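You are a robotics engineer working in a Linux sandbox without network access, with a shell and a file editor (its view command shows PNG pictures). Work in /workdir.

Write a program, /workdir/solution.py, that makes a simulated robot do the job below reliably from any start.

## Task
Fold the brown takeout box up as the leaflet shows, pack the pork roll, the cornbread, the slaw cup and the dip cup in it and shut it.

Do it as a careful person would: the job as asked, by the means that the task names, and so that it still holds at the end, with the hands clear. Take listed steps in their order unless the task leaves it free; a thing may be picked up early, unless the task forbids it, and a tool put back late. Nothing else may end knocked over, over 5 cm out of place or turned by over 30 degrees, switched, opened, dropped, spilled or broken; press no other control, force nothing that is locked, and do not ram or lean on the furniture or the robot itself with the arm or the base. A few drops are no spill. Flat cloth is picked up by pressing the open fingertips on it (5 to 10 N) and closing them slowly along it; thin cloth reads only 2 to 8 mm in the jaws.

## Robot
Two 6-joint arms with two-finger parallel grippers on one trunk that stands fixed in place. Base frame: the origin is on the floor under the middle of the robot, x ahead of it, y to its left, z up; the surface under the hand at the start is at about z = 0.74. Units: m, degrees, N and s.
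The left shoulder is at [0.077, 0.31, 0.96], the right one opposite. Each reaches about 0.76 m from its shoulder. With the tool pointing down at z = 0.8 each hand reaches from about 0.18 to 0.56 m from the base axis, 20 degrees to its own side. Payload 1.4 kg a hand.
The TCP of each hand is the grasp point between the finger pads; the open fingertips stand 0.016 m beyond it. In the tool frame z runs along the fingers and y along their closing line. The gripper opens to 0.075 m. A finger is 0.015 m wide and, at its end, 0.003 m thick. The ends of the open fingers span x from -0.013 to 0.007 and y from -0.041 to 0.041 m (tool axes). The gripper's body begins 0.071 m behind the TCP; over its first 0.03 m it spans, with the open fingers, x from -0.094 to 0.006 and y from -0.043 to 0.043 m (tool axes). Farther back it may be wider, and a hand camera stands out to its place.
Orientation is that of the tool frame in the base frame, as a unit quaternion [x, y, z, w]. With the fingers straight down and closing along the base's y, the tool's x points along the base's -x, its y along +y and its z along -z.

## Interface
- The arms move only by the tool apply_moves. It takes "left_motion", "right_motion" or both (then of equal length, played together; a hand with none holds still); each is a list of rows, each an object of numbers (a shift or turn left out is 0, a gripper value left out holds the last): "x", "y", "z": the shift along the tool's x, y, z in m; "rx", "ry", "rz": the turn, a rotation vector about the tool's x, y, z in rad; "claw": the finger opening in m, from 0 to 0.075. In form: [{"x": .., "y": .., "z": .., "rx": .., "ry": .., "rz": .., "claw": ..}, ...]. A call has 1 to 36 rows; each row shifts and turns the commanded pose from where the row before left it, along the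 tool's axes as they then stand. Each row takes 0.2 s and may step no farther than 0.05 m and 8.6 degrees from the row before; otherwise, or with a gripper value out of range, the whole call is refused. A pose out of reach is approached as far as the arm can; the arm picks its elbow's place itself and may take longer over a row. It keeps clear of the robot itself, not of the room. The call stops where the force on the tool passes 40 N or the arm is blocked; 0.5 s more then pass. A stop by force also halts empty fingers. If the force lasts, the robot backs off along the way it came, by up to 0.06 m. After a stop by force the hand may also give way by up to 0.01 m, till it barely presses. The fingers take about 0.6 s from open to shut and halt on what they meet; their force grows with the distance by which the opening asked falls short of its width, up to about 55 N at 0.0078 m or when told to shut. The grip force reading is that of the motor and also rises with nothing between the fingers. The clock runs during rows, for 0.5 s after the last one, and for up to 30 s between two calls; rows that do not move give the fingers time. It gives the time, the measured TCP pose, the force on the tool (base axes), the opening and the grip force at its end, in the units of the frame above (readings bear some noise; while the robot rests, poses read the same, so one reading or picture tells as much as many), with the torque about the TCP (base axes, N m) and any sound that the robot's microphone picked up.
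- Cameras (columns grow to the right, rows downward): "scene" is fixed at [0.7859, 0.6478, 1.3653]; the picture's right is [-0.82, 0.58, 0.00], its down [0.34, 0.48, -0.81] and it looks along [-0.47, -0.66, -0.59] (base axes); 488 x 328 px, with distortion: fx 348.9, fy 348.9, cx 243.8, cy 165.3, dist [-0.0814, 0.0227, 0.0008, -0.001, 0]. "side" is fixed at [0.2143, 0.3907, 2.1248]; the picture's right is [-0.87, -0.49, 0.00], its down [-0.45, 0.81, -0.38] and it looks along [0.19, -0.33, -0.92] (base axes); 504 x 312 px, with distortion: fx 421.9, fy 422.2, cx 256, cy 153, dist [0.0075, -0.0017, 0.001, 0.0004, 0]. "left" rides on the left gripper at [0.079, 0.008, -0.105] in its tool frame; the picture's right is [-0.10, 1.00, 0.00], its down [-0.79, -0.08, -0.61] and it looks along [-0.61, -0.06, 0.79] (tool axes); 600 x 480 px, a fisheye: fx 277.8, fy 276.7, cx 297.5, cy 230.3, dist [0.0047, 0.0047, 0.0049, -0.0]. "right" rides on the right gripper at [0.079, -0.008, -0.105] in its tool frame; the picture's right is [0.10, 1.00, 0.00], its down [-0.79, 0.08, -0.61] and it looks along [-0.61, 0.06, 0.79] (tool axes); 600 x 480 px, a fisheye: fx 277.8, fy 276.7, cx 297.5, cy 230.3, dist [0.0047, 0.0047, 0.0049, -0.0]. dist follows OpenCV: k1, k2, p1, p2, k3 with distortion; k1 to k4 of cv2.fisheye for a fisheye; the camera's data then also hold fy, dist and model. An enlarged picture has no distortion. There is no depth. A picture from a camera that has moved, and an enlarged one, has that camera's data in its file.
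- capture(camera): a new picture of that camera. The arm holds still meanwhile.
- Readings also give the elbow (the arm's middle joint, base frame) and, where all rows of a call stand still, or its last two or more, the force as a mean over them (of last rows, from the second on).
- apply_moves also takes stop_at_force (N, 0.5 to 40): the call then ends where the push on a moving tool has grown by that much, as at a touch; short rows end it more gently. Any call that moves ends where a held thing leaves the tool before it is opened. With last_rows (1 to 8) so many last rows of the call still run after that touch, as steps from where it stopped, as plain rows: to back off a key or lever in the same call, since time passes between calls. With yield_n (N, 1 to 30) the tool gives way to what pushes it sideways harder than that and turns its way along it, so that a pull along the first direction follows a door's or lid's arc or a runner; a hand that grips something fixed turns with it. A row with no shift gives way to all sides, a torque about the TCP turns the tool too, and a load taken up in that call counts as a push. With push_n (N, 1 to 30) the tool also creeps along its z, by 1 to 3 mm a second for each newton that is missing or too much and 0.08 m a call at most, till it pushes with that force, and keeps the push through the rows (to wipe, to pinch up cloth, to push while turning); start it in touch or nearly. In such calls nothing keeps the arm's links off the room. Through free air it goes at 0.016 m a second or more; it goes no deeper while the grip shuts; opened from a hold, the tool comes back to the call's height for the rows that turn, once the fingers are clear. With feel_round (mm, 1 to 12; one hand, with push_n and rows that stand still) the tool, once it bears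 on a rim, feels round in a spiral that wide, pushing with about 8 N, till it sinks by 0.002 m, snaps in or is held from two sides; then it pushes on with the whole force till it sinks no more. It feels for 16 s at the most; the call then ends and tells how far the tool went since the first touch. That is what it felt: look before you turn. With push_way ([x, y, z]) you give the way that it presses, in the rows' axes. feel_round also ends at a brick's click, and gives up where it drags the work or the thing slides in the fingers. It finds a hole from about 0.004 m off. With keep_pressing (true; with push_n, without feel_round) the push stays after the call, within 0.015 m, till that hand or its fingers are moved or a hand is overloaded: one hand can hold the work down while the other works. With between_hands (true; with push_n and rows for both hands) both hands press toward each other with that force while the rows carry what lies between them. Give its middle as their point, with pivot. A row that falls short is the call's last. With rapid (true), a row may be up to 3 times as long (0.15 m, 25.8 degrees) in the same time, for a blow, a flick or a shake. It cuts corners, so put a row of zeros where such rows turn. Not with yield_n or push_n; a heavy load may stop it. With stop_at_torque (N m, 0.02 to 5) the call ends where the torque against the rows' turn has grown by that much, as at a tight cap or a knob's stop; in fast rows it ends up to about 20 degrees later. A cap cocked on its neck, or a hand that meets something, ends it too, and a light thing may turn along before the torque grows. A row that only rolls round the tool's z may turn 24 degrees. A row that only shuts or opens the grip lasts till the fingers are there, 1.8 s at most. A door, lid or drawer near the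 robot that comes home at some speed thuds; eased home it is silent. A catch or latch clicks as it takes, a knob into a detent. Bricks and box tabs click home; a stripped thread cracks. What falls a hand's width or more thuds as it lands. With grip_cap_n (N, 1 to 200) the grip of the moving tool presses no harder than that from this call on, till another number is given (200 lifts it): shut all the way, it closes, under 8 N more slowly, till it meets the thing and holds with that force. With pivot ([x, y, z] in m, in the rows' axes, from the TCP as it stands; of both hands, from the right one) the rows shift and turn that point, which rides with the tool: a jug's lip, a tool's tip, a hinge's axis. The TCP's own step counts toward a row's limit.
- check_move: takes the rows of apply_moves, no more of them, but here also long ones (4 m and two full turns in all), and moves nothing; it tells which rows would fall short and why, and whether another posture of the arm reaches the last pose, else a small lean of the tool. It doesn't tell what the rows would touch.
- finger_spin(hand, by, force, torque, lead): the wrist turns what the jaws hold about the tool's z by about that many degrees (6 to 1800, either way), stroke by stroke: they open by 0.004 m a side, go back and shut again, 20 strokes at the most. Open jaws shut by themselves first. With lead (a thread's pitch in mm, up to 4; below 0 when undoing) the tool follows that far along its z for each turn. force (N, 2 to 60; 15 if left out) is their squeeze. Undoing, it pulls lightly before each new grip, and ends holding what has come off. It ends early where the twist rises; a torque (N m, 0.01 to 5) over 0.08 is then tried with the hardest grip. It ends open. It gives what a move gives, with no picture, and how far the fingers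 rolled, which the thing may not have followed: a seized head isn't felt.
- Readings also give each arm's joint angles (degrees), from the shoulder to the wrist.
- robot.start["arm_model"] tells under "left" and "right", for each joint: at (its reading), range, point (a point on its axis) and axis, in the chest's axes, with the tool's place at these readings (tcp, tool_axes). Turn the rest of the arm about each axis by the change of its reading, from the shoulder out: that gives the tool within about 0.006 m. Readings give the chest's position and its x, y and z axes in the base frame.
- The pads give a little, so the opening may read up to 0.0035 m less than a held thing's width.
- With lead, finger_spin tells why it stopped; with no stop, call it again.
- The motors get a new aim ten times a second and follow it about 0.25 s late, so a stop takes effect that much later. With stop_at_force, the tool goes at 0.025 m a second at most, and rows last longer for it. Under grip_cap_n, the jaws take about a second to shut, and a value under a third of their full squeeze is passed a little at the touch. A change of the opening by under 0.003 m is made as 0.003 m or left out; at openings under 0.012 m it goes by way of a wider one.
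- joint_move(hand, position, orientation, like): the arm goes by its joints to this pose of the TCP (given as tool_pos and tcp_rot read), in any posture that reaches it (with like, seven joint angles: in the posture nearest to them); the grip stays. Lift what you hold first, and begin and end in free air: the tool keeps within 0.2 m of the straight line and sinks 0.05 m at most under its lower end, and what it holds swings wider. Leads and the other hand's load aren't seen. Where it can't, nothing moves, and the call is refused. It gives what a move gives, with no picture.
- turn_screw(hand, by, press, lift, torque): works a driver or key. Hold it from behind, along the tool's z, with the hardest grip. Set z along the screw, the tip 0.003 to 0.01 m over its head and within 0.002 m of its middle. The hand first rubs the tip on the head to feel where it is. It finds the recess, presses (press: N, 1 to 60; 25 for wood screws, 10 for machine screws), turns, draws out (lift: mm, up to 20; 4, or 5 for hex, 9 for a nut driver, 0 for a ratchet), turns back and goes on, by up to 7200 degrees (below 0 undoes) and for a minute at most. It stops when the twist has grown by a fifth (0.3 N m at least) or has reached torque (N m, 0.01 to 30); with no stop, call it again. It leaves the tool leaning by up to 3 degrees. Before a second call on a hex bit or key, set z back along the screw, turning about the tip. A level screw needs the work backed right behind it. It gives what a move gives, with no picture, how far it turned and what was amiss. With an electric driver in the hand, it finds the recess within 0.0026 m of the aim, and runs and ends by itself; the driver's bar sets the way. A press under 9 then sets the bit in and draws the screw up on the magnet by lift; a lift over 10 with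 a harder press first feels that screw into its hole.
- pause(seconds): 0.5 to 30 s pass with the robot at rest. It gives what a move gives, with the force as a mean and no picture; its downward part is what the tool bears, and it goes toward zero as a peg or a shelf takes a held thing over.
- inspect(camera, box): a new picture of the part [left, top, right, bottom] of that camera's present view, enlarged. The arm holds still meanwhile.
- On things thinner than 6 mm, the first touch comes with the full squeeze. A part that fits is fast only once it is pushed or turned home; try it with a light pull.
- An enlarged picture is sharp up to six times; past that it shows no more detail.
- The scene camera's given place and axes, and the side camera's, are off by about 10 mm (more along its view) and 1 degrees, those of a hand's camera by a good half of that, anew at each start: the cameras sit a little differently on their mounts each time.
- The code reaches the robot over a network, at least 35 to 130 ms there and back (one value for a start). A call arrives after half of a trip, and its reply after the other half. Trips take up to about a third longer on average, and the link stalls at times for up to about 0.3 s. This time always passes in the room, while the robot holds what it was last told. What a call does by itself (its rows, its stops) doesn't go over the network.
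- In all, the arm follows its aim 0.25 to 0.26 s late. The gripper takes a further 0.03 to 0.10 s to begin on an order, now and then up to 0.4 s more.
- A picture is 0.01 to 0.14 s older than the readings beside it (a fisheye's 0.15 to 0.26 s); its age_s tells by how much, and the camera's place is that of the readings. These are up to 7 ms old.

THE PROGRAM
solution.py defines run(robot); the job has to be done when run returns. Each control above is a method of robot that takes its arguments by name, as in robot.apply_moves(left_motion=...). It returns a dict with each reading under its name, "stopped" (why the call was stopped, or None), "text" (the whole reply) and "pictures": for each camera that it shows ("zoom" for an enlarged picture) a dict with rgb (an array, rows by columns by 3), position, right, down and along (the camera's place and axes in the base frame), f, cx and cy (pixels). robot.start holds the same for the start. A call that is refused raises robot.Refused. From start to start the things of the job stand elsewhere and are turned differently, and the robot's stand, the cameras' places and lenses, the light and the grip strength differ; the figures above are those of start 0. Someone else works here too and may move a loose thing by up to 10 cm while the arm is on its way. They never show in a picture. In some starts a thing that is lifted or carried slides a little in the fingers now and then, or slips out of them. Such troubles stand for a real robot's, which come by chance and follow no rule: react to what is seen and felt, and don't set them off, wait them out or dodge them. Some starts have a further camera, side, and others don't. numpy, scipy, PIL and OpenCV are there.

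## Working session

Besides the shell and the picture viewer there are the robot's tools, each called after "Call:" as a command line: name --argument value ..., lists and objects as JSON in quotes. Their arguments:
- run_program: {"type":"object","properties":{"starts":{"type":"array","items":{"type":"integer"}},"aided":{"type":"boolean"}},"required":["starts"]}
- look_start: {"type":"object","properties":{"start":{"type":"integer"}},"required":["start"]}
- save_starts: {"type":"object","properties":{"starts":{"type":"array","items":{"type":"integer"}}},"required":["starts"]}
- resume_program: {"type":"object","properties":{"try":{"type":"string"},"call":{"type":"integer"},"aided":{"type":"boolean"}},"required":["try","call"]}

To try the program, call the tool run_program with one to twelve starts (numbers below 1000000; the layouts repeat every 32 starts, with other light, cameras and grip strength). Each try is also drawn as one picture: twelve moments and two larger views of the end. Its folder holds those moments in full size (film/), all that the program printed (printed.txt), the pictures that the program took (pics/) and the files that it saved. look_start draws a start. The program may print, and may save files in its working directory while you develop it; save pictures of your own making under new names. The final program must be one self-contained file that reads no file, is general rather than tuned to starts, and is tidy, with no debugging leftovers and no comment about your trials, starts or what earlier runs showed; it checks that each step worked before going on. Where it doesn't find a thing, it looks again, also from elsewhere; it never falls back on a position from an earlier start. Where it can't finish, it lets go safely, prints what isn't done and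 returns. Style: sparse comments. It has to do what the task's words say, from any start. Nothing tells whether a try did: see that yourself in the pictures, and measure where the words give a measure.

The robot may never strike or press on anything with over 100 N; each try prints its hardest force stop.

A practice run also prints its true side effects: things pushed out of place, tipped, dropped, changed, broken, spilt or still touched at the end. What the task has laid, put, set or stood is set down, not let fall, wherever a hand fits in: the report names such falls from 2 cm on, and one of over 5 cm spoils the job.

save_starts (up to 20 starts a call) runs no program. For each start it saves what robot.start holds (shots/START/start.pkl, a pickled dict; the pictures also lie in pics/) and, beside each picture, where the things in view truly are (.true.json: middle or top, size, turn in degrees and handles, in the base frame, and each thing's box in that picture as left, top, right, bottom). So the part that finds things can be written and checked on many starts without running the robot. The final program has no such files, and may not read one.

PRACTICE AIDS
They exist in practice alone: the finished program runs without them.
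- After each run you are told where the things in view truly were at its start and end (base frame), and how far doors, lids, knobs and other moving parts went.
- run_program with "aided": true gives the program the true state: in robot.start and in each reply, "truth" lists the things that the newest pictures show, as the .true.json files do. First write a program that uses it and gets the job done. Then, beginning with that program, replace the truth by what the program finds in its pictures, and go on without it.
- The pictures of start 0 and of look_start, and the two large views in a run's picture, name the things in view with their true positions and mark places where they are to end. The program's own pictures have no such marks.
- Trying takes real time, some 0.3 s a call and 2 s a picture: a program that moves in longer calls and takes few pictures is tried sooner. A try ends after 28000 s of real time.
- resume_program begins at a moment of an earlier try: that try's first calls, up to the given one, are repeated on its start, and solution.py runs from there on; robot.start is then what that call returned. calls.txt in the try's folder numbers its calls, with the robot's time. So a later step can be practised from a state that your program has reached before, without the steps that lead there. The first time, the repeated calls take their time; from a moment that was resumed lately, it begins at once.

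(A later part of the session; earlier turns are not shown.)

```bash
cd /workdir && grep -n "stops = \|stages = " -A1 src_097/e_plan.py | cut -c1-220; ls runs | grep "^09[5-7]" | tr '\n' ' '; for d in runs/097_*; do n=$(grep -n "pair.* top" $d/log.txt | head -1 | cut -d: -f1); [ -n "$n" ] && { echo "== $d"; sed -n "$((n+6)),$((n+24))p" $d/log.txt | grep -v "fit\|LOOK\|FOOD" | sed 's/<[^>]*>//; s/pin \[[^]]*\]//; s/near=[0-9]* //; s/far=[0-9]* //' | cut -c1-100; }; done | head -170
```

```text
253:    stages = [((front + (90 - front) * share, top + 2 * k, inner + k), *(('front', 0.046) if hooked else ('inner', 0.015)), k, 0, width, lead)
254-              for k, (share, width, lead) in enumerate(((0, 0, 30), (0.3, 0, 25), (0.65, 0.03, 15), (1, 0.05, 5)))]
255:    stops = (17, -13, 45, 9), (20, -7, 42, 10), (23, 0, 38, 11), (27, 8, 38, 10), (30, 21, 37, 8)
256:    stops = [(-1, -6, 50, 3), (8, -8, 48, 5)] * hooked + [stop for stop in stops if np.degrees(np.arctan2(stop[0], -stop[1])) > top + inner + 8]
257-    stops += [(31, 33, 37, 5), (31, 43, 37, 3)]
--
508:        stops = choices(arm, backing, things, 6) if tucks else []
509-        ends = [arm.joints(o.sweep.touches[-1].tips(o.R), o.R) for o in presses]
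--
587:                stops = stations(food, goal, turn)
588-                P = np.array([at.w(tip) for at in stops]) + np.outer(heights(arm, stops, tip, R, box, things), UP)
095_start1 095_start17 096_start1 096_start10 096_start12 096_start13 096_start17 096_start19 096_start2 096_start21 096_start3 096_start5 096_start7 096_start9 097_start11 097_start14 097_start18 097_start2 097_start22 097_start23 097_start24 097_start26 097_start27 097_start30 097_start4 097_start8 == runs/097_start14
 599 inner 90 6 27 err [1 2 -2]   front=90 top=16 inner=12 nfe=90 ffe=90
 600 inner 90 53 0 err [2 -6 0]   front=90 top=25 inner=18 nfe=90 ffe=90
 601 inner 90 71 0 err [2 -15 1]   front=90 top=22 inner=15 nfe=90 ffe=90
 602 inner 90 90 0 err [3 -21 5]   front=90 top=18 inner=12 nfe=90 ffe=90
 603 inner 90 90 0 err [3 -21 4]   front=90 top=18 inner=12 nfe=90 ffe=90
 604 inner 90 90 0 err [3 -21 4]   front=90 top=18 inner=12 nfe=90 ffe=90
 605 inner 90 90 0 err [3 -21 3]   front=90 top=18 inner=12 nfe=90 ffe=90
 606 inner 90 90 17 err [3 -25 11]   front=90 top=19 inner=12 nfe=90 ffe=90
 607 inner 90 90 17 err [3 -24 10]   front=90 top=20 inner=12 nfe=90 ffe=90
 608 inner 90 90 17 err [3 -24 9]   front=90 top=20 inner=12 nfe=90 ffe=90
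 609 inner 90 90 17 err [5 -25 5]   front=90 top=20 inner=12 nfe=90 ffe=90
 610 inner 90 90 35 err [6 -28 17]   front=90 top=21 inner=12 nfe=90 ffe=90
 611 inner 90 90 35 err [6 -28 17]   front=90 top=21 inner=12 nfe=90 ffe=90
 612 inner 90 90 35 err [6 -28 17]   front=90 top=21 inner=12 nfe=90 ffe=90
 613 inner 90 90 35 err [6 -28 17]   front=90 top=21 inner=12 nfe=90 ffe=90
 614 inner 90 90 47 err [5 -28 29]   front=90 top=22 inner=12 nfe=90 ffe=90
PRINT Trouble at the step "top": the inner panel is stuck
== runs/097_start18
 791 inner 90 6 19 err [-1 2 0]   front=90 top=9 inner=8 nfe=90 ffe=90
 792 inner 90 53 0 err [0 -17 -12]   front=90 top=10 inner=9 nfe=90 ffe=90
 793 inner 90 71 0 err [1 -22 -7]   front=90 top=12 inner=10 nfe=90 ffe=90
 794 inner 90 90 0 err [1 -25 -2]   front=90 top=13 inner=10 nfe=90 ffe=90
 795 inner 90 90 17 err [1 -29 6]   front=90 top=14 inner=11 nfe=90 ffe=90
 796 inner 90 90 17 err [1 -29 6]   front=90 top=14 inner=11 nfe=91 ffe=91
 797 inner 90 90 17 err [1 -31 -1]   front=91 top=15 inner=12 nfe=92 ffe=93
 798 inner 90 90 35 err [1 -34 11]   front=91 top=16 inner=12 nfe=96 ffe=97
 799 inner 90 90 35 err [0 -39 -1]   front=91 top=18 inner=12 nfe=106 ffe=106
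 800 inner 90 90 47 err [1 -41 9]   front=91 top=18 inner=12 nfe=109 ffe=107
 801 inner 90 90 47 err [1 -42 8]   front=91 top=19 inner=11 nfe=110 ffe=108
 802 inner 90 90 47 err [1 -42 7]   front=91 top=20 inner=11 nfe=111 ffe=109
 803 inner 90 90 47 err [1 -43 5]   front=91 top=21 inner=10 nfe=112 ffe=110
 804 inner 90 90 54 err [1 -45 12]   front=91 top=22 inner=10 nfe=113 ffe=110
 805 inner 90 90 54 err [1 -45 11]   front=91 top=22 inner=10 nfe=115 ffe=112
 806 inner 90 90 54 err [0 -45 11]   front=91 top=22 inner=10 nfe=115 ffe=112
 807 inner 90 90 54 err [0 -44 11]   front=91 top=22 inner=9 nfe=115 ffe=112
 clamp 14 0.0 41.2 [-4.5 -22. -3.6] 0  front=91 top=20 inner=15
== runs/097_start2
 616 inner 90 6 26 err [-2 0 -1]   front=90 top=8 inner=17 nfe=90 ffe=90
 617 inner 90 53 0 err [-1 -9 0]   front=90 top=16 inner=26 nfe=90 ffe=91
 618 inner 90 71 0 err [-1 -14 5]   front=90 top=15 inner=26 nfe=90 ffe=91
 619 inner 90 71 0 err [-1 -12 4]   front=90 top=18 inner=28 nfe=90 ffe=91
 620 inner 90 71 0 err [-1 -6 -5]   front=90 top=58 inner=31 nfe=90 ffe=94
 621 inner 90 90 0 err [-1 -3 -9]   front=90 top=94 inner=28 nfe=90 ffe=92
 622 inner 90 90 0 err [1 0 -11]   front=90 top=96 inner=28 nfe=90 ffe=91
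 623 inner 90 90 0 err [1 0 -6]   front=88 top=89 inner=24 nfe=90 ffe=90
 624 inner 90 90 17 err [1 -4 -1]   front=89 top=92 inner=24 nfe=90 ffe=90
 625 inner 90 90 35 err [2 -1 5]   front=90 top=96 inner=27 nfe=90 ffe=91
 626 inner 90 90 35 err [1 2 0]   front=90 top=97 inner=31 nfe=90 ffe=91
 627 inner 90 90 47 err [0 2 9]   front=90 top=98 inner=32 nfe=90 ffe=90
 628 inner 90 90 47 err [-1 3 -3]   front=90 top=98 inner=41 nfe=90 ffe=90
 629 inner 90 90 54 err [0 2 1]   front=90 top=98 inner=47 nfe=90 ffe=90
 clamp 14 25.1 12.0 [-0.8 4.6 -2.4] 0  front=89 top=96 inner=64
 clamp 20 24.400000000000002 16.4 [-0.8 4.4 -2.4] 0  front=89 top=94 inner=67
 clamp 32 13.5 22.5 [-1.5 0.3 -1.7] 0  front=90 top=70 inner=103
 clamp 50 8.6 41.3 [-0.3 -1.9 -2.2] 0  front=90 top=70 inner=110
 push 1.00 8.6 40.4 [0.3 -1.5 -6.5] 0  front=90 top=70 inner=110 nbe=86 nfe=90 fbe=83 ffe=90
== runs/097_start22
 605 inner 90 6 24 err [3 0 -2]   front=90 top=2 inner=19 nfe=90 ffe=90
 606 inner 90 53 0 err [2 -7 2]   front=90 top=9 inner=30 nfe=90 ffe=90
 607 inner 90 53 0 err [2 -5 1]   front=90 top=12 inner=34 nfe=90 ffe=90
 608 inner 90 71 0 err [1 -9 5]   front=90 top=14 inner=38 nfe=90 ffe=90
 609 inner 90 71 0 err [1 -4 0]   front=90 top=32 inner=41 nfe=90 ffe=90
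 610 inner 90 90 0 err [0 2 -16]   front=90 top=96 inner=34 nfe=90 ffe=90
 611 inner 90 90 0 err [-1 3 -14]   front=88 top=93 inner=32 nfe=90 ffe=90
 612 inner 90 90 0 err [-1 1 -8]   front=85 top=86 inner=30 nfe=89 ffe=89
 613 inner 90 90 0 err [-1 -1 -3]   front=82 top=81 inner=29 nfe=89 ffe=89
 614 inner 90 90 17 err [-1 -1 0]   front=83 top=85 inner=31 nfe=89 ffe=89
 615 inner 90 90 35 err [-1 -4 12]   front=84 top=83 inner=35 nfe=89 ffe=89
 616 inner 90 90 35 err [-1 3 -2]   front=90 top=96 inner=34 nfe=90 ffe=90
 617 inner 90 90 47 err [-1 3 5]   front=90 top=97 inner=37 nfe=90 ffe=90
 618 inner 90 90 47 err [0 3 -1]   front=90 top=97 inner=40 nfe=90 ffe=90
 619 inner 90 90 54 err [-1 2 8]   front=90 top=97 inner=41 nfe=90 ffe=90
 620 inner 90 90 54 err [-2 3 -1]   front=90 top=98 inner=47 nfe=90 ffe=90
 clamp 14 25.5 9.7 [-1.1 5. -3.7] 0  front=89 top=96 inner=64
 clamp 20 24.0 15.7 [-0.7 4.3 -3.8] 0  front=89 top=92 inner=70
 clamp 32 10.6 19.7 [-0.5 0.6 -0.9] 0  front=90 top=70 inner=108
== runs/097_start26
 721 inner 90 6 21 err [-1 6 1]   front=90 top=3 inner=18 nfe=90 ffe=90
 722 inner 90 53 0 err [5 -13 -6]   front=90 top=3 inner=17 nfe=90 ffe=90
 723 inner 90 71 0 err [6 -17 0]   front=90 top=4 inner=18 nfe=90 ffe=90
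 724 inner 90 90 0 err [12 -28 -18]   front=91 top=9 inner=22 nfe=92 ffe=92
 725 inner 90 90 0 err [15 -27 -14]   front=90 top=7 inner=24 nfe=91 ffe=91
 726 inner 90 90 0 err [15 -27 -15]   front=90 top=7 inner=23 nfe=91 ffe=91
 727 inner 90 90 0 err [15 -27 -15]   front=90 top=7 inner=23 nfe=91 ffe=91
 728 inner 90 90 17 err [15 -30 -7]   front=90 top=7 inner=23 nfe=91 ffe=91
 729 inner 90 90 35 err [14 -35 4]   front=91 top=9 inner=22 nfe=91 ffe=91
 730 inner 90 90 35 err [13 -36 3]   front=91 top=9 inner=22 nfe=93 ffe=92
 731 inner 90 90 35 err [13 -36 2]   front=91 top=9 inner=22 nfe=96 ffe=94
 732 inner 90 90 35 err [13 -37 1]   front=91 top=9 inner=22 nfe=98 ffe=96
 733 inner 90 90 47 err [10 -40 9]   front=91 top=11 inner=22 nfe=107 ffe=101
 734 inner 90 90 47 err [9 -40 7]   front=91 top=11 inner=22 nfe=112 ffe=104
 735 inner 90 90 47 err [8 -43 3]   front=91 top=13 inner=21 nfe=114 ffe=104
 736 inner 90 90 47 err [8 -43 2]   front=91 top=13 inner=21 nfe=114 ffe=104
 737 inner 90 90 54 err [7 -45 10]   front=91 top=14 inner=21 nfe=116 ffe=105
 738 inner 90 90 54 err [7 -46 8]   front=92 top=14 inner=21 nfe=117 ffe=105
 739 inner 90 90 54 err [5 -49 3]   front=92 top=15 inner=21 nfe=117 ffe=105
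== runs/097_start27
 815 inner 90 6 26 err [2 0 -3]   front=90 top=3 inner=23 nfe=90 ffe=90
 816 inner 90 53 0 err [3 -8 2]   front=90 top=9 inner=33 nfe=90 ffe=90
 817 inner 90 53 0 err [2 -5 1]   front=90 top=12 inner=39 nfe=90 ffe=90
 818 inner 90 71 0 err [3 -8 5]   front=90 top=15 inner=44 nfe=90 ffe=90
 819 inner 90 71 0 err [2 -2 -5]   front=90 top=51 inner=45 nfe=90 ffe=90
 820 inner 90 90 0 err [2 -5 -3]   front=90 top=72 inner=41 nfe=90 ffe=90
 821 inner 90 90 17 err [-1 4 -9]   front=90 top=89 inner=37 nfe=90 ffe=90
 822 inner 90 90 17 err [-1 2 -8]   front=90 top=88 inner=37 nfe=90 ffe=90
 823 inner 90 90 17 err [-2 0 -6]   front=87 top=87 inner=37 nfe=89 ffe=89
 824 inner 90 90 35 err [0 -1 1]   front=88 top=92 inner=38 nfe=90 ffe=90
 825 inner 90 90 47 err [-1 1 12]   front=88 top=92 inner=37 nfe=90 ffe=90
 826 inner 90 90 47 err [-2 2 4]   front=88 top=96 inner=40 nfe=90 ffe=90
 827 inner 90 90 47 err [-2 2 -2]   front=88 top=96 inner=43 nfe=90 ffe=90
 828 inner 90 90 54 err [-2 2 4]   front=88 top=97 inner=46 nfe=90 ffe=90
 829 inner 90 90 54 err [-2 2 2]   front=88 top=97 inner=48 nfe=90 ffe=90
 clamp 14 24.5 11.8 [-2.7 4.8 -2.1] 0  front=89 top=96 inner=64
 clamp 20 24.2 16.3 [-2.6 4.8 -2.2] 0  front=89 top=95 inner=65
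 clamp 32 15.0 26.3 [-2.1 2. -0.8] 0  front=89 top=74 inner=97
 clamp 50 8.5 48.2 [-1.5 -0.8 -0.7] 0  front=90 top=76 inner=104
== runs/097_start30
 656 inner 90 6 20 err [-1 1 -1]   front=90 top=8 inner=11 nfe=90 ffe=90
 657 inner 90 53 0 err [0 -17 -7]   front=90 top=8 inner=10 nfe=90 ffe=90
 658 inner 90 71 0 err [3 -24 -6]   front=90 top=10 inner=13 nfe=90 ffe=90
 659 inner 90 90 0 err [2 -27 -1]   front=90 top=11 inner=13 nfe=90 ffe=91
 660 inner 90 90 17 err [2 -31 7]   front=90 top=12 inner=14 nfe=90 ffe=91
 661 inner 90 90 17 err [2 -32 1]   front=91 top=13 inner=15 nfe=91 ffe=91
 662 inner 90 90 35 err [2 -36 12]   front=91 top=14 inner=15 nfe=97 ffe=96
 663 inner 90 90 35 err [1 -41 1]   front=91 top=17 inner=15 nfe=104 ffe=102
 664 inner 90 90 47 err [1 -42 11]   front=91 top=17 inner=15 nfe=110 ffe=106
 665 inner 90 90 47 err [0 -45 5]   front=91 top=19 inner=14 nfe=111 ffe=106
 666 inner 90 90 47 err [-1 -48 2]   front=91 top=19 inner=14 nfe=112 ffe=106
 667 inner 90 90 47 err [-2 -48 1]   front=91 top=20 inner=13 nfe=113 ffe=106
 668 inner 90 90 54 err [-2 -48 10]   front=91 top=20 inner=13 nfe=115 ffe=106
 669 inner 90 90 54 err [-3 -49 8]   front=91 top=21 inner=12 nfe=116 ffe=106
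 670 inner 90 90 54 err [-3 -49 8]   front=91 top=21 inner=12 nfe=116 ffe=106
 671 inner 90 90 54 err [-3 -49 8]   front=91 top=21 inner=12 nfe=116 ffe=106
 clamp 14 0.0 38.2 [-6.7 -25.5 -6.4] 0  front=91 top=20 inner=18
== runs/097_start4
 745 inner 90 6 27 err [3 1 -4]   front=90 top=18 inner=8 nfe=90 ffe=91
 746 inner 90 53 0 err [5 -6 -2]   front=90 top=30 inner=13 nfe=91 ffe=91
 747 inner 90 71 0 err [5 -11 2]   front=90 top=29 inner=12 nfe=91 ffe=91
 748 inner 90 90 0 err [5 -11 6]   front=91 top=38 inner=14 nfe=94 ffe=93
 749 inner 90 90 0 err [5 -7 -3]   front=91 top=78 inner=14 nfe=96 ffe=98
 750 inner 90 90 17 err [5 -11 5]   front=91 top=80 inner=14 nfe=96 ffe=98
 751 inner 90 90 17 err [5 -11 4]   front=91 top=81 inner=14 nfe=96 ffe=98
 752 inner 90 90 17 err [5 -10 3]   front=91 top=82 inner=14 nfe=96 ffe=98
 753 inner 90 90 17 err [5 -10 3]   front=91 top=83 inner=14 nfe=96 ffe=98
 754 inner 90 90 35 err [5 -14 15]   front=91 top=84 inner=14 nfe=96 ffe=98
 755 inner 90 90 35 err [6 -13 12]   front=91 top=86 inner=14 nfe=96 ffe=98
 756 inner 90 90 35 err [5 -14 8]   front=91 top=98 inner=18 nfe=94 ffe=94
 !! 757 apply_moves stopped in row 2 (left hand): the force on the tool passed its limit at 40 N (th
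PRINT Trouble at the step "top": the left arm was held up (stopped in row 2 (left hand): the force o
 !! 760 joint_move 
 !! 762 joint_move 
== runs/097_start8
 654 inner 90 6 19 err [3 2 -3]   front=90 top=7 inner=10 nfe=94 ffe=90
 655 inner 90 53 0 err [3 -11 -3]   front=90 top=10 inner=12 nfe=94 ffe=91
 656 inner 90 71 0 err [4 -17 -3]   front=91 top=8 inner=10 nfe=94 ffe=91
 657 inner 90 90 0 err [3 -20 1]   front=91 top=10 inner=11 nfe=94 ffe=91
 658 inner 90 90 17 err [2 -24 9]   front=91 top=11 inner=11 nfe=94 ffe=92
 659 inner 90 90 17 err [3 -25 1]   front=91 top=12 inner=12 nfe=102 ffe=96
 660 inner 90 90 35 err [2 -29 10]   front=91 top=13 inner=12 nfe=109 ffe=100
 661 inner 90 90 35 err [2 -31 2]   front=91 top=14 inner=13 nfe=116 ffe=102
 662 inner 90 90 35 err [3 -31 1]   front=92 top=14 inner=14 nfe=119 ffe=103
 663 inner 90 90 47 err [2 -33 9]   front=92 top=16 inner=12 nfe=126 ffe=106
 664 inner 90 90 47 err [1 -34 5]   front=92 top=17 inner=12 nfe=135 ffe=110
 665 inner 90 90 47 err [1 -36 2]   front=92 top=17 inner=11 nfe=139 ffe=115
 666 inner 90 90 47 err [0 -36 1]   front=93 top=17 inner=11 nfe=140 ffe=119
 667 inner 90 90 54 err [1 -30 -7]   front=108 top=12 inner=10 nfe=154 ffe=151
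 clamp 14 0.0 43.2 [3.3 -9.3 -5. ] 0  front=101 top=10 inner=13
== top (try 2) call 677 t 1043 cpu 215 [319.2 -39.2 144.1]
 try top [410. 30. 135.] cost 2.44 merit 0.92
```

```bash
cd /workdir && cat src/a_core.py | sed -n 1,163p | cut -c1-180; sed -n 1,140p src/b_model.py | cut -c1-180
```

```text
import copy
import re
from collections import namedtuple

import cv2
import numpy as np
from scipy.optimize import least_squares
from scipy.spatial.transform import Rotation as Rot

TABLE = 0.74
CARD = 0.003
WIDE = 0.075
UP = np.array([0.0, 0.0, 1.0])
ZERO = np.zeros(3)
TIP = np.array([0.0, 0.0, 0.016])
WRIST = np.array([0.0447, 0.0, 0.182])
UPPER, FORE, HAND = 0.264, 0.2522, 0.074
GAINS = np.array([80.0, 80, 80, 10, 10, 10])
LIMITS = np.array([[-148, -88, 16, -88, -88, -118], [173, 118, 175, 88, 88, 118]])
SIDE = {'left': 1, 'right': -1}
RANDOM = np.random.default_rng(1)


class Failed(Exception):
    pass


def vec(*v):
    return np.array(v, float)


def combos(*axes):
    return [a.ravel() for a in np.meshgrid(*axes)]


def norm(v):
    return np.linalg.norm(v, axis=-1)


def unit(v):
    v = np.asarray(v, float)
    return v / np.maximum(norm(v), 1e-12)[..., None]


def capped(v, most):
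    return v * min(1.0, most / max(norm(v), 1e-9))


def expm(v):
    return cv2.Rodrigues(np.asarray(v, float))[0]


def logm(R):
    return Rot.from_matrix(R).as_rotvec()


def sind(a):
    return np.sin(np.radians(a))


def cosd(a):
    return np.cos(np.radians(a))


def about(k, a):
    R = np.zeros(np.shape(a) + (3, 3))
    i, j = (k + 1) % 3, (k + 2) % 3
    R[..., k, k] = 1
    R[..., i, i] = R[..., j, j] = cosd(a)
    R[..., j, i] = sind(a)
    R[..., i, j] = -R[..., j, i]
    return R


def rx(a):
    return about(0, a)


def ry(a):
    return about(1, a)


def rz(a):
    return about(2, a)


def hor(az):
    return rz(az)[..., 0]


def lean(az, tilt):
    """Direction that is tilted from straight down toward the azimuth."""
    return (rz(az) @ ry(180 - np.asarray(tilt)))[..., 2]


def frame(z, x):
    """Tool axes from the fingers' direction and the camera's side."""
    z = unit(z)
    y = unit(np.cross(z, x))
    return np.stack([np.cross(y, z), y, z + 0 * y], -1)


def azimuth(v):
    return np.degrees(np.arctan2(v[..., 1], v[..., 0]))


def wrap(a):
    return (a + 180) % 360 - 180


def shoulder(name):
    return vec(0.06, 0.3 * SIDE[name], 0.96)


def ik(name, tip, R):
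    """Joint angles for fingertip poses, and the reach left over."""
    w = tip - R @ WRIST - shoulder(name)
    a = azimuth(w)
    L = rz(-a) @ R
    yaw = np.degrees(np.arcsin(np.clip(L[..., 1, 2], -1, 1)))
    pitch = np.degrees(np.arctan2(L[..., 0, 2], L[..., 2, 2])) % 360
    r = norm(w[..., :2]) - 0.02 - HAND * sind(pitch)
    h = w[..., 2] - HAND * cosd(pitch)
    d = np.hypot(r, h)
    el = np.arccos(np.clip((d * d - UPPER ** 2 - FORE ** 2) / (2 * UPPER * FORE), -1, 1))
    sh = np.degrees(np.arctan2(r, h) - np.arctan2(FORE * np.sin(el), UPPER + FORE * np.cos(el)))
    el = np.degrees(el) + 13.76
    roll = azimuth((rx(yaw) @ ry(-pitch) @ L)[..., 0])
    return np.stack([a, sh, el, pitch - sh - el, yaw, roll], -1), UPPER + FORE - d


def links(name, q):
    """Shoulder, elbow, wrist joints and fingertip, and the tool's axes."""
    a, sh, el, bend, yaw, roll = np.moveaxis(q, -1, 0)
    A = rz(a)
    pts = [shoulder(name) + A[..., 0] * 0.02]
    for length, angle in ((UPPER, sh), (FORE, sh + el - 13.76), (HAND, sh + el + bend)):
        pts.append(pts[-1] + (A @ ry(angle))[..., 2] * length)
    R = A @ ry(sh + el + bend) @ rx(-yaw) @ rz(roll)
    return pts + [pts[-1] + R @ WRIST], R


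def fk(name, q):
    pts, R = links(name, q)
    return pts[-1], R


def jacobian(name, q):
    """Fingertip shift and turn for each joint's turn."""
    pts, R = links(name, q)
    A = rz(q[..., 0])
    axes = [A[..., 2], A[..., 1], A[..., 1], A[..., 1], -(A @ ry(q[..., 1:4].sum(-1)))[..., 0], R[..., 2]]
    points = [shoulder(name), *pts[:4], pts[3]]
    return np.stack([np.concatenate([np.cross(a, pts[4] - p), a], -1) for a, p in zip(axes, points)], -1)


def loaded(name, q, force):
    """The angles that the soft joints must be asked for to push with this force."""
    return q + np.degrees(force @ jacobian(name, q)[..., :3, :] / GAINS)


def slack(q):
    return np.minimum(q - LIMITS[0], LIMITS[1] - q).min(-1)


def mirrored(points):
    return [(-x, y) for x, y in points[::-1]]


def both_halves(points):
    return points + mirrored(points)


def make_panels():
    """Parent, hinge point, way out from the hinge and outline of each panel on the flat blank."""
    ear = [(104.8, 88.3), (152.5, 88.3), (152.5, 128), (142.3, 147.7), (104.8, 147.7)]
    wing = [(97, 150.7), (106, 152.4), (115, 158.7), (124, 169), (133, 182.7), (141.5, 200.4), (141.5, 293), (97, 310)]
    side = [(101.6, -88.8), (154.4, -88.8), (154.4, 88.8), (101.6, 88.8)]
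    table = {
        'base': (None, (0, 0), (0, 1), both_halves([(101.6, -91.5), (101.6, 91.8)])),
        'front': ('base', (0, -91.5), (0, -1), both_halves([(102.6, -144.6), (102.6, -91.5)])),
        'top': ('front', (0, -144.6), (0, -1), both_halves([(99, -151.3), (99, -144.6)])),
        'inner': ('top', (0, -151.3), (0, -1), both_halves([(95.9, -202), (98.7, -151.3)])),
        'back': ('base', (0, 91.8), (0, 1), both_halves([(101.1, 91.8), (101.1, 144.7)])),
        'lid': ('back', (0, 144.7), (0, 1), both_halves([(97.2, 144.7), (97.2, 317.6)])),
        'flap': ('lid', (0, 317.6), (0, 1), both_halves([(91.5, 317.6), (80, 362)])),
    }
    for name, s, turn in (('near', 1, list), ('far', -1, mirrored)):
        table[name] = 'base', (s * 101.6, 0), (s, 0), turn(side)
        table[name + ' back ear'] = name, (s * 128.6, 88.3), (0, 1), turn(ear)
        table[name + ' front ear'] = name, (s * 128.6, -88.3), (0, -1), turn([(x, -y) for x, y in ear[::-1]])
        table[name + ' wing'] = 'lid', (s * 97, 247), (s, 0), turn(wing)
    return {name: (parent, vec(*hinge, 0) / 1000, vec(*out, 0), np.c_[outline, np.zeros(len(outline))] / 1000)
            for name, (parent, hinge, out, outline) in table.items()}


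PANELS = make_panels()
CHAIN = 'front', 'top', 'inner'
WALLS, FRONT_EARS, BACK_EARS = ('near', 'far'), ('far front ear', 'near front ear'), ('far back ear', 'near back ear')
EARS, TUCKS = FRONT_EARS + BACK_EARS, ('far wing', 'near wing', 'flap')


def rim_of(outline, gap):
    """Points along a convex outline that runs anticlockwise, and the ways out from them."""
    points, ways = [], []
    for a, b in zip(outline, np.roll(outline, -1, 0)):
        count = int(round(norm(b - a) / gap))
        points += [a + (b - a) * (k + 0.5) / count for k in range(count)]
        ways += [np.cross(unit(b - a), UP)] * count
    return np.array(points), np.array(ways)


def sides_of(outline):
    """Rows (a, b, c) for which a x + b y + c is the distance outside each side."""
    ways = np.cross(unit(np.roll(outline, -1, 0) - outline), UP)
    return np.resize(np.c_[ways[:, :2], -(ways * outline).sum(1)], (8, 3))


def lineage(name):
    return [name] + lineage(PANELS[name][0]) if PANELS[name][0] else []


NAMES = list(PANELS)
SIDES = np.array([sides_of(panel[3]) for panel in PANELS.values()])
CARRIES = np.array([[hinge in lineage(name) for hinge in NAMES] for name in NAMES])
RIMS = [rim_of(panel[3], 0.009) for panel in PANELS.values()]
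RIM, RIM_OUT = (np.concatenate(part) for part in zip(*RIMS))
OWNER = np.repeat(np.arange(len(NAMES)), [len(rim[0]) for rim in RIMS])
CREASED = (((RIM + RIM_OUT * 0.0015 + UP) @ SIDES.transpose(0, 2, 1)).max(-1) < 0).any(0)


def across(P, eye, along, out):
    """Ways out from edges, square to them and to the lines of sight."""
    N = unit(np.cross(along, P - eye))
    return N * np.sign((N * out).sum(-1))[:, None]


class Placed:
    """Something that stands on the table."""

    floor = TABLE

    def __init__(self, x, y, yaw):
        self.set(x, y, yaw)

    def set(self, x, y, yaw):
        self.c, self.yaw, self.R = vec(x, y, self.floor), yaw, rz(yaw)

    @property
    def pose(self):
        return vec(*self.c[:2], self.yaw)

    def w(self, *p):
        return self.c + np.array(p[0] if len(p) == 1 else p, float) @ self.R.T

    def b(self, p):
        return (p - self.c) @ self.R


class Box(Placed):
    tint = 'card'

    def __init__(self, x, y, yaw, angles=None):
        super().__init__(x, y, yaw)
        self.angles = dict.fromkeys(PANELS, 0.0) | (angles or {})

    def bent(self, angles):
        return Box(*self.pose, self.angles | angles)

    def moved(self, pose):
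        return Box(*pose, self.angles)

    def place(self, name, above=None):
        """Turn and shift that carry the panel from the flat blank to where it is."""
        parent, hinge, out, _ = PANELS[name]
        if parent is None:
            return self.R, self.c + UP * CARD / 2
        R, t = above or self.place(parent)
        turned = R @ expm(vec(out[1], -out[0], 0) * np.radians(self.angles[name]))
        return turned, t + (R - turned) @ hinge

    def places(self):
        found = {}
        for name, panel in PANELS.items():
            found[name] = self.place(name, found.get(panel[0]))
        return [np.array(part) for part in zip(*found.values())]

    def hinge(self, name):
        """Middle of the hinge, and the panel's axes: out from the hinge, along it, off the inner face."""
        R, t = self.place(name)
        _, hinge, out, _ = PANELS[name]
        return t + R @ hinge, R @ np.array([out, (-out[1], out[0], 0), UP]).T

    def slab(self, name, place=None):
        R, t = place or self.place(name)
        outline = PANELS[name][3]
        low, high = outline.min(0), outline.max(0)
        return t + R @ (low + high) / 2, R, (high - low + UP * CARD) / 2

    def slabs(self, skip=()):
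        """The panels that stand up from the table."""
        slabs = [self.slab(name, place) for name, place in zip(NAMES, zip(*self.places())) if name not in skip]
        return [s for s in slabs if s[0][2] > TABLE + CARD]
```

```bash
cd /workdir && for s in 39 42; do echo == $s; n=$(grep -n "^== near back ear" runs/098_start$s/log.txt | head -1 | cut -d: -f1); sed -n "$n,\$p" runs/098_start$s/log.txt | grep -v "fit \|FOOD" | cut -c1-130 | awk '/ try /{c++; if (c%5!=1) next} {print}' | head -42; ls runs/098_start$s/ck*; done; tail -25 runs/098_start38/log.txt | cut -c1-150
```

```text
== 39
== near back ear (try 1) call 401 t 573 cpu 91 [369.9 -108.1 143. ]
 try near back ear [430. -190. 119.5] cost 4.26 merit 0.31
 try near back ear [490. -110. 135.5] cost 4.96 merit 0.65
 shelf cornbread () 4 6 0.87
 carry 0.87 cornbread left [-0. -3.9 11. ] [-0. -0.5 -0.9] [575. 180. 27.1] 0
 seen [4.3 -2.7 0. ] -1.5
 shut 44.4 3.6 [-1.2 -0.4 -1.9] <562 89 757 115 t0>
 leg 44.4 3.6 [-2.4 0.3 -6.3] <561 89 772 115 t1>
 leg 44.4 3.5 [-0.4 2.1 -7.5] <557 180 771 117 t0>
 down 44.4 [0.4 0.7 -2. ] <557 179 757 117 t0>
 shelf slaw cup () 4 5 1.00
 carry 1.00 slaw cup left [0. 0. 12.] [0. 0. -1.] [485. 165. 30.] 0
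 seen [-36.9 -18.4 0. ] 0.0
 carry 0.99 slaw cup left [0. 0. 12.] [0. 0. -1.] [485. 165. 30.] 15
 seen [1.5 2.6 0. ] 0.0
 shut 53.6 5.9 [-1.1 0.7 -2.7] <432 116 760 145 t0>
 leg 53.6 6.5 [-3.2 1.8 -5. ] <431 117 778 145 t0>
 leg 53.6 6.5 [-1.1 0.1 -0.3] <468 162 782 159 t0>
 down 53.6 [-0.6 0.5 -3. ] <468 161 760 159 t0>
 shelf pork roll () 4 3 -inf
 shelf pork roll () 3 3 -inf
 shelf pork roll () 1 3 -inf
 try near back ear [490. -150. 127.5] cost 4.49 merit 0.53
 shelf pork roll () 4 3 -inf
 shelf pork roll () 3 3 -inf
 shelf pork roll () 1 3 -inf
 try near back ear [430. -110. 143.5] cost 4.48 merit 0.31
 shelf pork roll () 4 2 -inf
 shelf pork roll () 3 2 -inf
 shelf pork roll () 1 2 -inf
 try near back ear [410. -150. 111.5] cost 4.39 merit 0.31
 shelf pork roll () 4 2 -inf
 shelf pork roll () 3 2 -inf
 shelf pork roll () 1 2 -inf
 try near back ear [430. -210. 135.5] cost 4.34 merit 0.31
 shelf slaw cup () 4 2 0.82
 carry 0.82 slaw cup left [-0. -6.7 12. ] [-0. -0.7 -0.7] [680. 195. 45.] 15
 seen [-1. 0.5 0. ] 0.0
 shut 54.5 4.6 [-1. 1. -2.] <468 162 760 160 t0>
 leg 54.5 3.8 [0.2 0.8 -2.8] <469 162 779 160 t0>
 leg 54.5 4.1 [-0.6 -1.8 1.3] <661 188 782 175 t0>
 down 54.5 [3.1 0. -0.1] <665 190 761 175 t0>
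runs/098_start39/ck_178.pkl
runs/098_start39/ck_237.pkl
runs/098_start39/ck_275.pkl
runs/098_start39/ck_323.pkl
runs/098_start39/ck_353.pkl
runs/098_start39/ck_401.pkl
runs/098_start39/ck_473.pkl
runs/098_start39/ck_483.pkl
runs/098_start39/ck_493.pkl
runs/098_start39/ck_503.pkl
runs/098_start39/ck_65.pkl
== 42
== near back ear (try 1) call 560 t 902 cpu 335 [371.8 -152.4 135.5]
 try near back ear [490. -50. 118.8] cost 6.93 merit 0.82
 shelf cornbread () 4 1 -inf
 shelf cornbread () 3 1 -inf
 shelf cornbread () 1 1 -inf
 shelf cornbread ['pork roll'] 4 1 -inf
 shelf cornbread ['pork roll'] 3 1 -inf
 shelf cornbread ['pork roll'] 1 1 -inf
 shelf cornbread () 4 2 -inf
 shelf cornbread () 3 2 -inf
 shelf cornbread () 1 2 -inf
 shelf cornbread ['pork roll'] 4 2 -0.63
 shelf cornbread ['pork roll'] 3 2 -0.63
 shelf cornbread ['pork roll'] 1 2 -0.63
 shelf pork roll () 4 1 -inf
 shelf pork roll () 3 1 -inf
 shelf pork roll () 1 1 -inf
 try near back ear [490. 10. 135.5] cost 7.22 merit 0.82
 shelf slaw cup () 4 1 -inf
 shelf slaw cup () 3 1 -inf
 shelf slaw cup () 1 1 -inf
 shelf slaw cup ['dip cup'] 4 1 -inf
 shelf slaw cup ['dip cup'] 3 1 -inf
 shelf slaw cup ['dip cup'] 1 1 -inf
 shelf slaw cup ['pork roll'] 4 1 -inf
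 shelf slaw cup ['pork roll'] 3 1 -inf
 shelf slaw cup ['pork roll'] 1 1 -inf
 try near back ear [490. -50. 134.8] cost 7.30 merit 0.81
 shelf cornbread () 4 2 -inf
 shelf cornbread () 3 2 -inf
 shelf cornbread () 1 2 -inf
 shelf cornbread ['pork roll'] 4 2 -inf
 shelf cornbread ['pork roll'] 3 2 -inf
 shelf cornbread ['pork roll'] 1 2 -inf
 try near back ear [530. -30. 118.8] cost 7.35 merit 0.87
 shelf cornbread () 4 1 -inf
 shelf cornbread () 3 1 -inf
 shelf cornbread () 1 1 -inf
 shelf cornbread ['pork roll'] 4 1 -inf
 shelf cornbread ['pork roll'] 3 1 -inf
 shelf cornbread ['pork roll'] 1 1 -inf
 try near back ear [530. 10. 135.5] cost 7.45 merit 0.73
runs/098_start42/ck_183.pkl
runs/098_start42/ck_216.pkl
runs/098_start42/ck_292.pkl
runs/098_start42/ck_411.pkl
runs/098_start42/ck_461.pkl
runs/098_start42/ck_527.pkl
runs/098_start42/ck_560.pkl
runs/098_start42/ck_570.pkl
runs/098_start42/ck_580.pkl
runs/098_start42/ck_590.pkl
runs/098_start42/ck_600.pkl
runs/098_start42/ck_66.pkl
 LOOK 866 True err [1.4 0.6 0.6] front=90/90 top=81/? inner=109/98 near=90/90 nbe=92/? nfe=90/90 far=89/89 fbe=85/85 ffe=90/? WRONG ['inner']
 FOOD 870 slaw cup err [-1.3 -2. 0. ] 0.87 221 
 FOOD 870 dip cup err [0.5 -2. 0. ] 0.91 247 
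== pack (try 4) call 870 t 1237 cpu 230 [428.6 49.8 143.1]
 try pack [410. 10. 135.] cost 2.00 merit 1.38
 haul 1.00 left 1 [428.6 49.8 143.1] [410. 10. 135.]
 glance left 163 0.90 179 [1.5 0.6 0.2]
 wall front 8.8 33.8 <431 53 143> front=90 top=82 inner=99 near=90 nbe=91 nfe=90 far=89 fbe=85 ffe=90
 left [-0.9 0.2 -1.3] <414 13 135> front=90 top=82 inner=99 near=90 nbe=91 nfe=90 far=89 fbe=85 ffe=90
 fit 0.98 726
 LOOK 886 True err [0.2 -0. 0.5] front=90/? top=81/? inner=111/98 near=91/90 nbe=92/91 nfe=90/90 far=89/89 fbe=85/85 ffe=90/? WRONG ['inner']
 ease slaw cup -inf
 shelf slaw cup () 1 5 -inf
PRINT Trouble at the step "pack": the hands can't get at the slaw cup
 !! 887 joint_move 
 !! 888 joint_move 
 fit 0.97 726
 LOOK 892 True err [0.4 -0.2 0.6] front=90/? top=81/? inner=111/98 near=91/90 nbe=92/91 nfe=90/90 far=89/89 fbe=85/85 ffe=90/? WRONG ['inner']
 FOOD 896 slaw cup err [-1. -1.6 0. ] 0.87 242 
 FOOD 896 dip cup err [0.9 -1.9 0. ] 0.89 262 
== pack (try 5) call 896 t 1262 cpu 238 [411.6 10.1 135. ]
PRINT Stopped: the step "pack" does not succeed. Not done: pack, far wing, near wing, flap, back, shut.
 !! 897 joint_move 
 !! 898 joint_move 
END call 898 t 1266.8 cpu 238 mem 175 front=90 top=81 inner=98 back=0 lid=-0 flap=0 near=90 nbe=91 nfe=90 nw=1 far=89 fbe=85 ffe=90 fw=0
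```

```bash
cd /workdir && sed -n 140,357p src/b_model.py | cut -c1-200; cat t21.py
```

```text
        return [s for s in slabs if s[0][2] > TABLE + CARD]

    def shape(self):
        return [self.slab(name, place) for name, place in zip(NAMES, zip(*self.places()))]

    def rim(self):
        R, t = self.places()
        return np.einsum('nij,nj->ni', R[OWNER], RIM) + t[OWNER]

    def edges(self, eye, picked=slice(None)):
        """The panels' outlines as seen from there: points, ways out, and whether card lies before or behind them."""
        R, t = self.places()
        rim, rim_out, owner = RIM[picked], RIM_OUT[picked], OWNER[picked]
        local = np.einsum('pji,pj->pi', R, eye - t)
        sight = local[owner] - rim
        face = np.sign(sight[:, 2]) * -np.sign((sight * rim_out).sum(1))
        out, up = np.einsum('nij,nj->ni', R[owner], rim_out), R[owner, :, 2]
        P = np.einsum('nij,nj->ni', R[owner], rim) + t[owner] + up * face[:, None] * CARD / 2
        N = across(P, eye, np.cross(up, out), out + up * face[:, None])
        rays = (P + N * 0.003 - eye) @ R
        depth = -local[:, None, 2] / (rays[..., 2] + 1e-12)
        hit = ((local[:, None] + rays * depth[..., None] + UP) @ SIDES.transpose(0, 2, 1)).max(-1) < 0.001
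        hit[owner, np.arange(len(owner))] = False
        return P, N, (hit & (depth < 0.992)).any(0), hit.any(0)

    def contour(self, eye):
        P, N, _, backed = self.edges(eye)
        return P[~backed], N[~backed], OWNER[~backed]

    def marks(self, eye, gap):
        """Tints, the points where they should show or not, and the weights of these."""
        P, N, _ = self.contour(eye if self.slabs() else self.c + 100 * UP)
        P, N = (a[::len(a) // (30 if gap > 0.03 else 60) + 1] for a in (P, N))
        N = N * gap * np.resize([0.5, 1.4, 0.9], (len(N), 1))
        return [('card', P - N, 1.2), ('card', P + N, -0.8)]


class Leaflet(Placed):
    FOOT, HALF, HEIGHT, TILT = vec(0, -0.0965, 0.002), 0.21, 0.297, rx(62.5)
    DRAWINGS = (-0.098, 0.052, 0.025), (0.102, 0.045, 0.022), (0.152, 0.143, 0.015), (-0.148, 0.222, 0.01)

    def sheet(self, u, v):
        return self.w(self.FOOT + np.stack(np.broadcast_arrays(u, v, 0), -1) @ self.TILT.T)

    def slabs(self):
        sheet = self.sheet(0, self.HEIGHT / 2), self.R @ self.TILT, vec(self.HALF + 0.01, self.HEIGHT / 2 + 0.01, 0.012)
        return [sheet, (self.w(0, 0.01, 0.01), self.R, vec(self.HALF, 0.095, 0.01))]

    def marks(self, eye, gap):
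        def border(out, top):
            u, v = np.linspace(-0.19, 0.19, 10), np.linspace(0.02, top, 5)
            return np.r_[self.sheet(u, -out), self.sheet(self.HALF + out, v), self.sheet(-self.HALF - out, v)]

        brown = [self.sheet(u + r * cosd(a), v + r * sind(a)) for u, v, r in self.DRAWINGS for a in (45, 135, 225, 315)]
        white = self.sheet(*np.meshgrid((-0.18, -0.02, 0.04, 0.17), (0.03, 0.07))).reshape(-1, 3)
        return [('paper', np.r_[border(-min(gap, 0.015), 0.28), white], 1), ('paper', border(gap, 0.1), -0.7), ('card', np.array(brown), 1.5)]


class Food(Placed):
    KINDS = {'pork roll': ('label', 0.125, 0.052, 0.038), 'cornbread': ('yellow', 0.052, 0.052, 0.034),
             'slaw cup': ('green', 0.056, 0.056, 0.04), 'dip cup': ('red', 0.05, 0.05, 0.032)}

    def __init__(self, name, x, y, yaw, floor=TABLE):
        self.name, self.floor, self.tint, self.size = name, floor, self.KINDS[name][0], vec(*self.KINDS[name][1:])
        self.round, self.long = 'cup' in name, name == 'pork roll'
        self.wide, self.loose = min(WIDE, self.size[1] + 0.022), self.size[1] + 0.009
        super().__init__(x, y, yaw)

    def slabs(self):
        middle, half = self.c + UP * self.size[2] / 2, self.size / 2
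        return [(middle, rz(a), half * [0.98, 0.55, 1]) for a in (0, 60, 120)] if self.round else [(middle, self.R, half)]

    def balls(self):
        spots = self.w(np.outer((-0.037, 0, 0.037) if self.long else (0,), (1, 0, 0)) + UP * 0.02)
        return spots, np.full(len(spots), self.size[1] / 2 + 0.005 * (not self.round))

    def turns(self):
        """Turns after which it looks the same."""
        return np.arange(0, 360, 15 if self.round else 180 if self.long else 90)

    def grips(self):
        """Fingertip places and tool axes in its own frame, for each turn and each kind of grip, and the drawbacks of the kinds."""
        alongs = (0, -0.02, 0.02, -0.04, 0.04) if self.long else (0, -0.006) if self.round else (0, -0.012, -0.022)
        askew = vec((0, 0), (-10, 0), (10, 0), (0, -18), (0, 18), (-10, 18), (10, -18))[:1 if self.round else 3 if self.long else 7]
        pitch, kind, along = combos(np.arange(-30, 56, 6.0), range(len(askew)), alongs)
        side, skew = askew[kind].T
        Rs = rz(skew) @ rx(side) @ ry(-pitch) @ frame(-UP, vec(-1, 0, 0))
        low = 0.008 + lowest(Rs, self.size[1] + 0.012)
        depth = np.clip(self.size[2] * 0.55 - low, 0.004, 0.01)
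        tips = hor(skew) * along[:, None] + np.outer(np.maximum(low, self.size[2] * 0.3), UP) + Rs[..., 2] * [1, 1, 0] * depth[:, None]
        flaws = np.abs(pitch) / 250 + np.hypot(side / 22, skew / 45) + np.abs(along) * (15 if self.long else 30)
        return tips @ rz(-self.turns()), rz(self.turns())[:, None] @ Rs, flaws

    def corners(self):
        """Corners of its coloured part: the whole of it, or the pork roll's label."""
        x, y, top = self.size * [0.5, 0.5, 1]
        if self.round:
            return np.concatenate([hor(np.arange(0, 360, 15)) * x * r + UP * z for r, z in ((1, top - 0.001), (1, top - 0.003), (0.8, 0))])
        ends = [(0.0255, 0.0105, top)] if self.long else [(x - a, y - b, z) for z in (0.002, top - 0.002) for a, b in ((0.003, 0.0005), (0.0005, 0.003))]
        return np.array([(i * a, j * b, z) for a, b, z in ends for i in (1, -1) for j in (1, -1)])

    def marks(self, eye, gap):
        P = self.w(self.corners())
        Q = (P - eye) @ frame(P.mean(0) - eye, vec(1, 0.3, 0))
        Q = np.float32(Q[:, :2] / Q[:, 2:] * norm(eye - self.c) * 1000)
        hull = cv2.convexHull(Q, returnPoints=False)[:, 0]
        hull = np.r_[hull, hull[0]]
        done = np.r_[0, np.cumsum(norm(np.diff(Q[hull], axis=0)))]
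        A, B = (np.stack([np.interp((np.arange(36) + share) / 36 * done[-1], done, v) for v in P[hull].T], 1) for share in (0.45, 0.55))
        N = across(A, eye, B - A, A - P.mean(0)) * np.resize([0.5, 1.4, 0.9], (36, 1))
        inside, outside = A - N * min(gap, 0.005), A + N * gap
        if self.long:
            foil = self.w([(x, y, self.size[2]) for x in (-0.05, -0.038, 0.038, 0.05) for y in (-0.012, 0, 0.012)])
            return [(('card', 'label'), inside, 1.2), (('card', 'label'), outside, -0.8), ('paper', foil, 0.8), ('card', foil, -0.8)]
        if self.round:
            return [((self.tint, 'paper'), inside, 0.6), (self.tint, inside, 0.6), (self.tint, outside, -0.8)]
        return [('card', inside, 0.5), ('card', outside, -0.3 * (self.floor == TABLE)), ('yellow', inside, 0.7), ('yellow', outside, -0.7)]


class Table:
    def __init__(self, yaw, reaches):
        self.yaw, self.outs, self.reaches = yaw, hor(yaw + np.arange(0, 360, 90)), reaches

    def bear(self, P):
        """Puts the edges that weren't seen just beyond these points, which are known to lie on the table."""
        least = (P @ self.outs.T).max(0)
        self.reaches = np.where(self.reaches > least - 0.02, self.reaches, least + 0.03)

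    def inside(self, P):
        """How far the points lie within the table's edges."""
        return (self.reaches - P @ self.outs.T).min(-1)


def span(name):
    _, hinge, out, outline = PANELS[name]
    return ((outline - hinge) @ out).max()


def hand_balls(width):
    """Balls that fill the hand, in the tool's axes from the fingertip; the tips come first."""
    balls = []
    for depth, count in ((2, 2), (8, 3), (15, 3), (23, 4), (32, 4), (43, 4), (55, 4), (68, 4)):
        r = max(1.5, np.interp(depth, (0, 28, 68), (2, 6.5, 23.5)) / 2)
        for x in np.linspace(6 - r, -7 - 0.93 * depth + r, count):
            balls += [(x, s * (width * 500 + r), -depth, r) for s in (1, -1)]
    balls += [(x, y, -88, 15) for x in (-8, -32, -56, -82) for y in (-30, 0, 30)]
    balls += [(-45, 0, -125, 32), (-45, 0, -165, 30), (-82, 0, -116, 17), (85, 0, -132, 20)] + [(x, 0, -134, 8) for x in (5, 25, 45)]
    return np.array(balls) / 1000


WRIST_BALLS = np.array([(-70, 0, 78, 33), (-70, 0, 55, 31), (-25, 0, 66, 32), (-3, 0, 10, 47)]) / 1000
FOREARM_BALLS = np.array([(0, 0, -42, 40), (0, 0, -100, 35), (0, 0, -150, 38), (0, 0, -195, 48), (10, 0, -240, 70)]) / 1000


FINGERS = 56


def body(name, q, width=0.0):
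    pts, R = links(name, q)
    swing, slope = rz(q[..., 0]), q[..., 1] + q[..., 2]
    parts = (pts[4], R, hand_balls(width)), (pts[2], swing @ ry(slope + q[..., 3]), WRIST_BALLS), (pts[2], swing @ ry(slope), FOREARM_BALLS)
    centres = [p[..., None, :] + balls[:, :3] @ np.swapaxes(axes, -1, -2) for p, axes, balls in parts]
    return np.concatenate(centres, -2).astype(np.float32), np.concatenate([balls[:, 3] for _, _, balls in parts]).astype(np.float32)


def coarse(centres, radii):
    keep = (radii > 0.0075) | (np.arange(len(radii)) < 2)
    return centres[..., keep, :], radii[keep]


def bulk(centres, radii):
    keep = np.nonzero(radii > 0.0195)[0]
    return centres[..., keep, :], radii[keep]


def slab_gap(centres, radii, slabs):
    flat = centres.reshape(-1, 3).T
    gap = np.ones(flat.shape[1], np.float32)
    for middle, R, half in slabs:
        d = np.abs(np.float32(R.T) @ flat - np.float32(middle @ R)[:, None]) - np.float32(half)[:, None]
        gap = np.minimum(gap, np.sqrt((np.maximum(d, 0) ** 2).sum(0)) + np.minimum(d.max(0), 0))
    return (gap.reshape(centres.shape[:-1]) - radii).min(-1)


def ball_gap(centres, radii, others, other_radii):
    flat = centres.reshape(-1, 3)
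    pairs = (-2 * others) @ flat.T
    pairs += (others ** 2).sum(1)[:, None] + np.float32(1e-6)
    pairs += (flat ** 2).sum(1)
    np.sqrt(np.abs(pairs, out=pairs), out=pairs)
    pairs -= other_radii[:, None]
    return (pairs.min(0).reshape(centres.shape[:-1]) - radii).min(-1)


def jut(R, way, width=0.0):
    """How far the chisel-shaped tips stand out that way from the point between them."""
    d = way @ R
    return np.maximum(0.006 * d[..., 0], -0.007 * d[..., 0]) + (width / 2 + 0.002) * np.abs(d[..., 1])


def lowest(R, width=0.0):
    return jut(R, -UP, width)


TRUNK = [(vec(*middle), np.eye(3), vec(*half)) for middle, half in (
    ((0.03, 0, 0.826), (0.134, 0.435, 0.035)), ((0, 0, 0.9), (0.14, 0.12, 0.06)),
    ((0.06, 0.3, 0.94), (0.055, 0.05, 0.1)), ((0.06, -0.3, 0.94), (0.055, 0.05, 0.1)), ((0, 0, 1.25), (0.09, 0.09, 0.3)))]


RAIL = np.array([(x, y, z, 16) for x, z in ((-5, -92), (-12, -110)) for y in (-60, -40, -20, 0, 20, 40, 60)]) / 1000


def screen(name, q, width):
    """Balls that cover all of the arm that a camera may see."""
    centres, radii = body(name, q, width)
    pts, R = links(name, q)
    rail, upper = pts[4][..., None, :] + RAIL[:, :3] @ np.swapaxes(R, -1, -2), np.linspace(pts[0], pts[1], 7, axis=-2)
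    return np.concatenate([centres, rail, upper], -2), np.concatenate([radii, RAIL[:, 3], np.full(7, 0.05)])
exec(open('ld.py').read())
for lay in (20,2,27):
    m=Mock(lay); TAP=Tap(m); os.chdir('/tmp/mock/%d'%lay)
    ck=[l for l in open('log.txt') if l.startswith('== pack')][0].split()[5]
    LOG=open('/tmp/t20.log','w')
    job=m.job=load_job('ck_%s.pkl'%ck); job.foods={}
    job.box.set(0.4,0.02,job.box.yaw)
    for y in (-0.034,-0.03,-0.027,-0.024):
        out=[]; job.packed={'pork roll':(0,0.053,0)}
        for name,x in (('cornbread',0.057),('slaw cup',-0.057),('dip cup',0)):
            goal=Food(name,*job.box.w(x,y,0)[:2],job.box.yaw,TABLE+CARD)
            tips,Rs,flaws=goal.grips()
            for arm in job.arms:
                P,Q=goal.w(tips).reshape(-1,3),(goal.R@Rs).reshape(-1,3,3)
                sc=rate(arm,[(P+UP*z,Q,ZERO,job.box,(),goal.loose) for z in (0,0.025,0.05)],job.things()).reshape(len(tips),-1)
                tot=sc-flaws; i,k=np.unravel_index(np.argmax(tot),tot.shape)
                out.append('%s %s %.2f(%.2f)'%(name[:4],arm.name[0],tot[i,k],flaws[k]))
            job.packed[name]=(x,y,0)
        _print(lay,round(job.box.yaw),y,' '.join(out))
```

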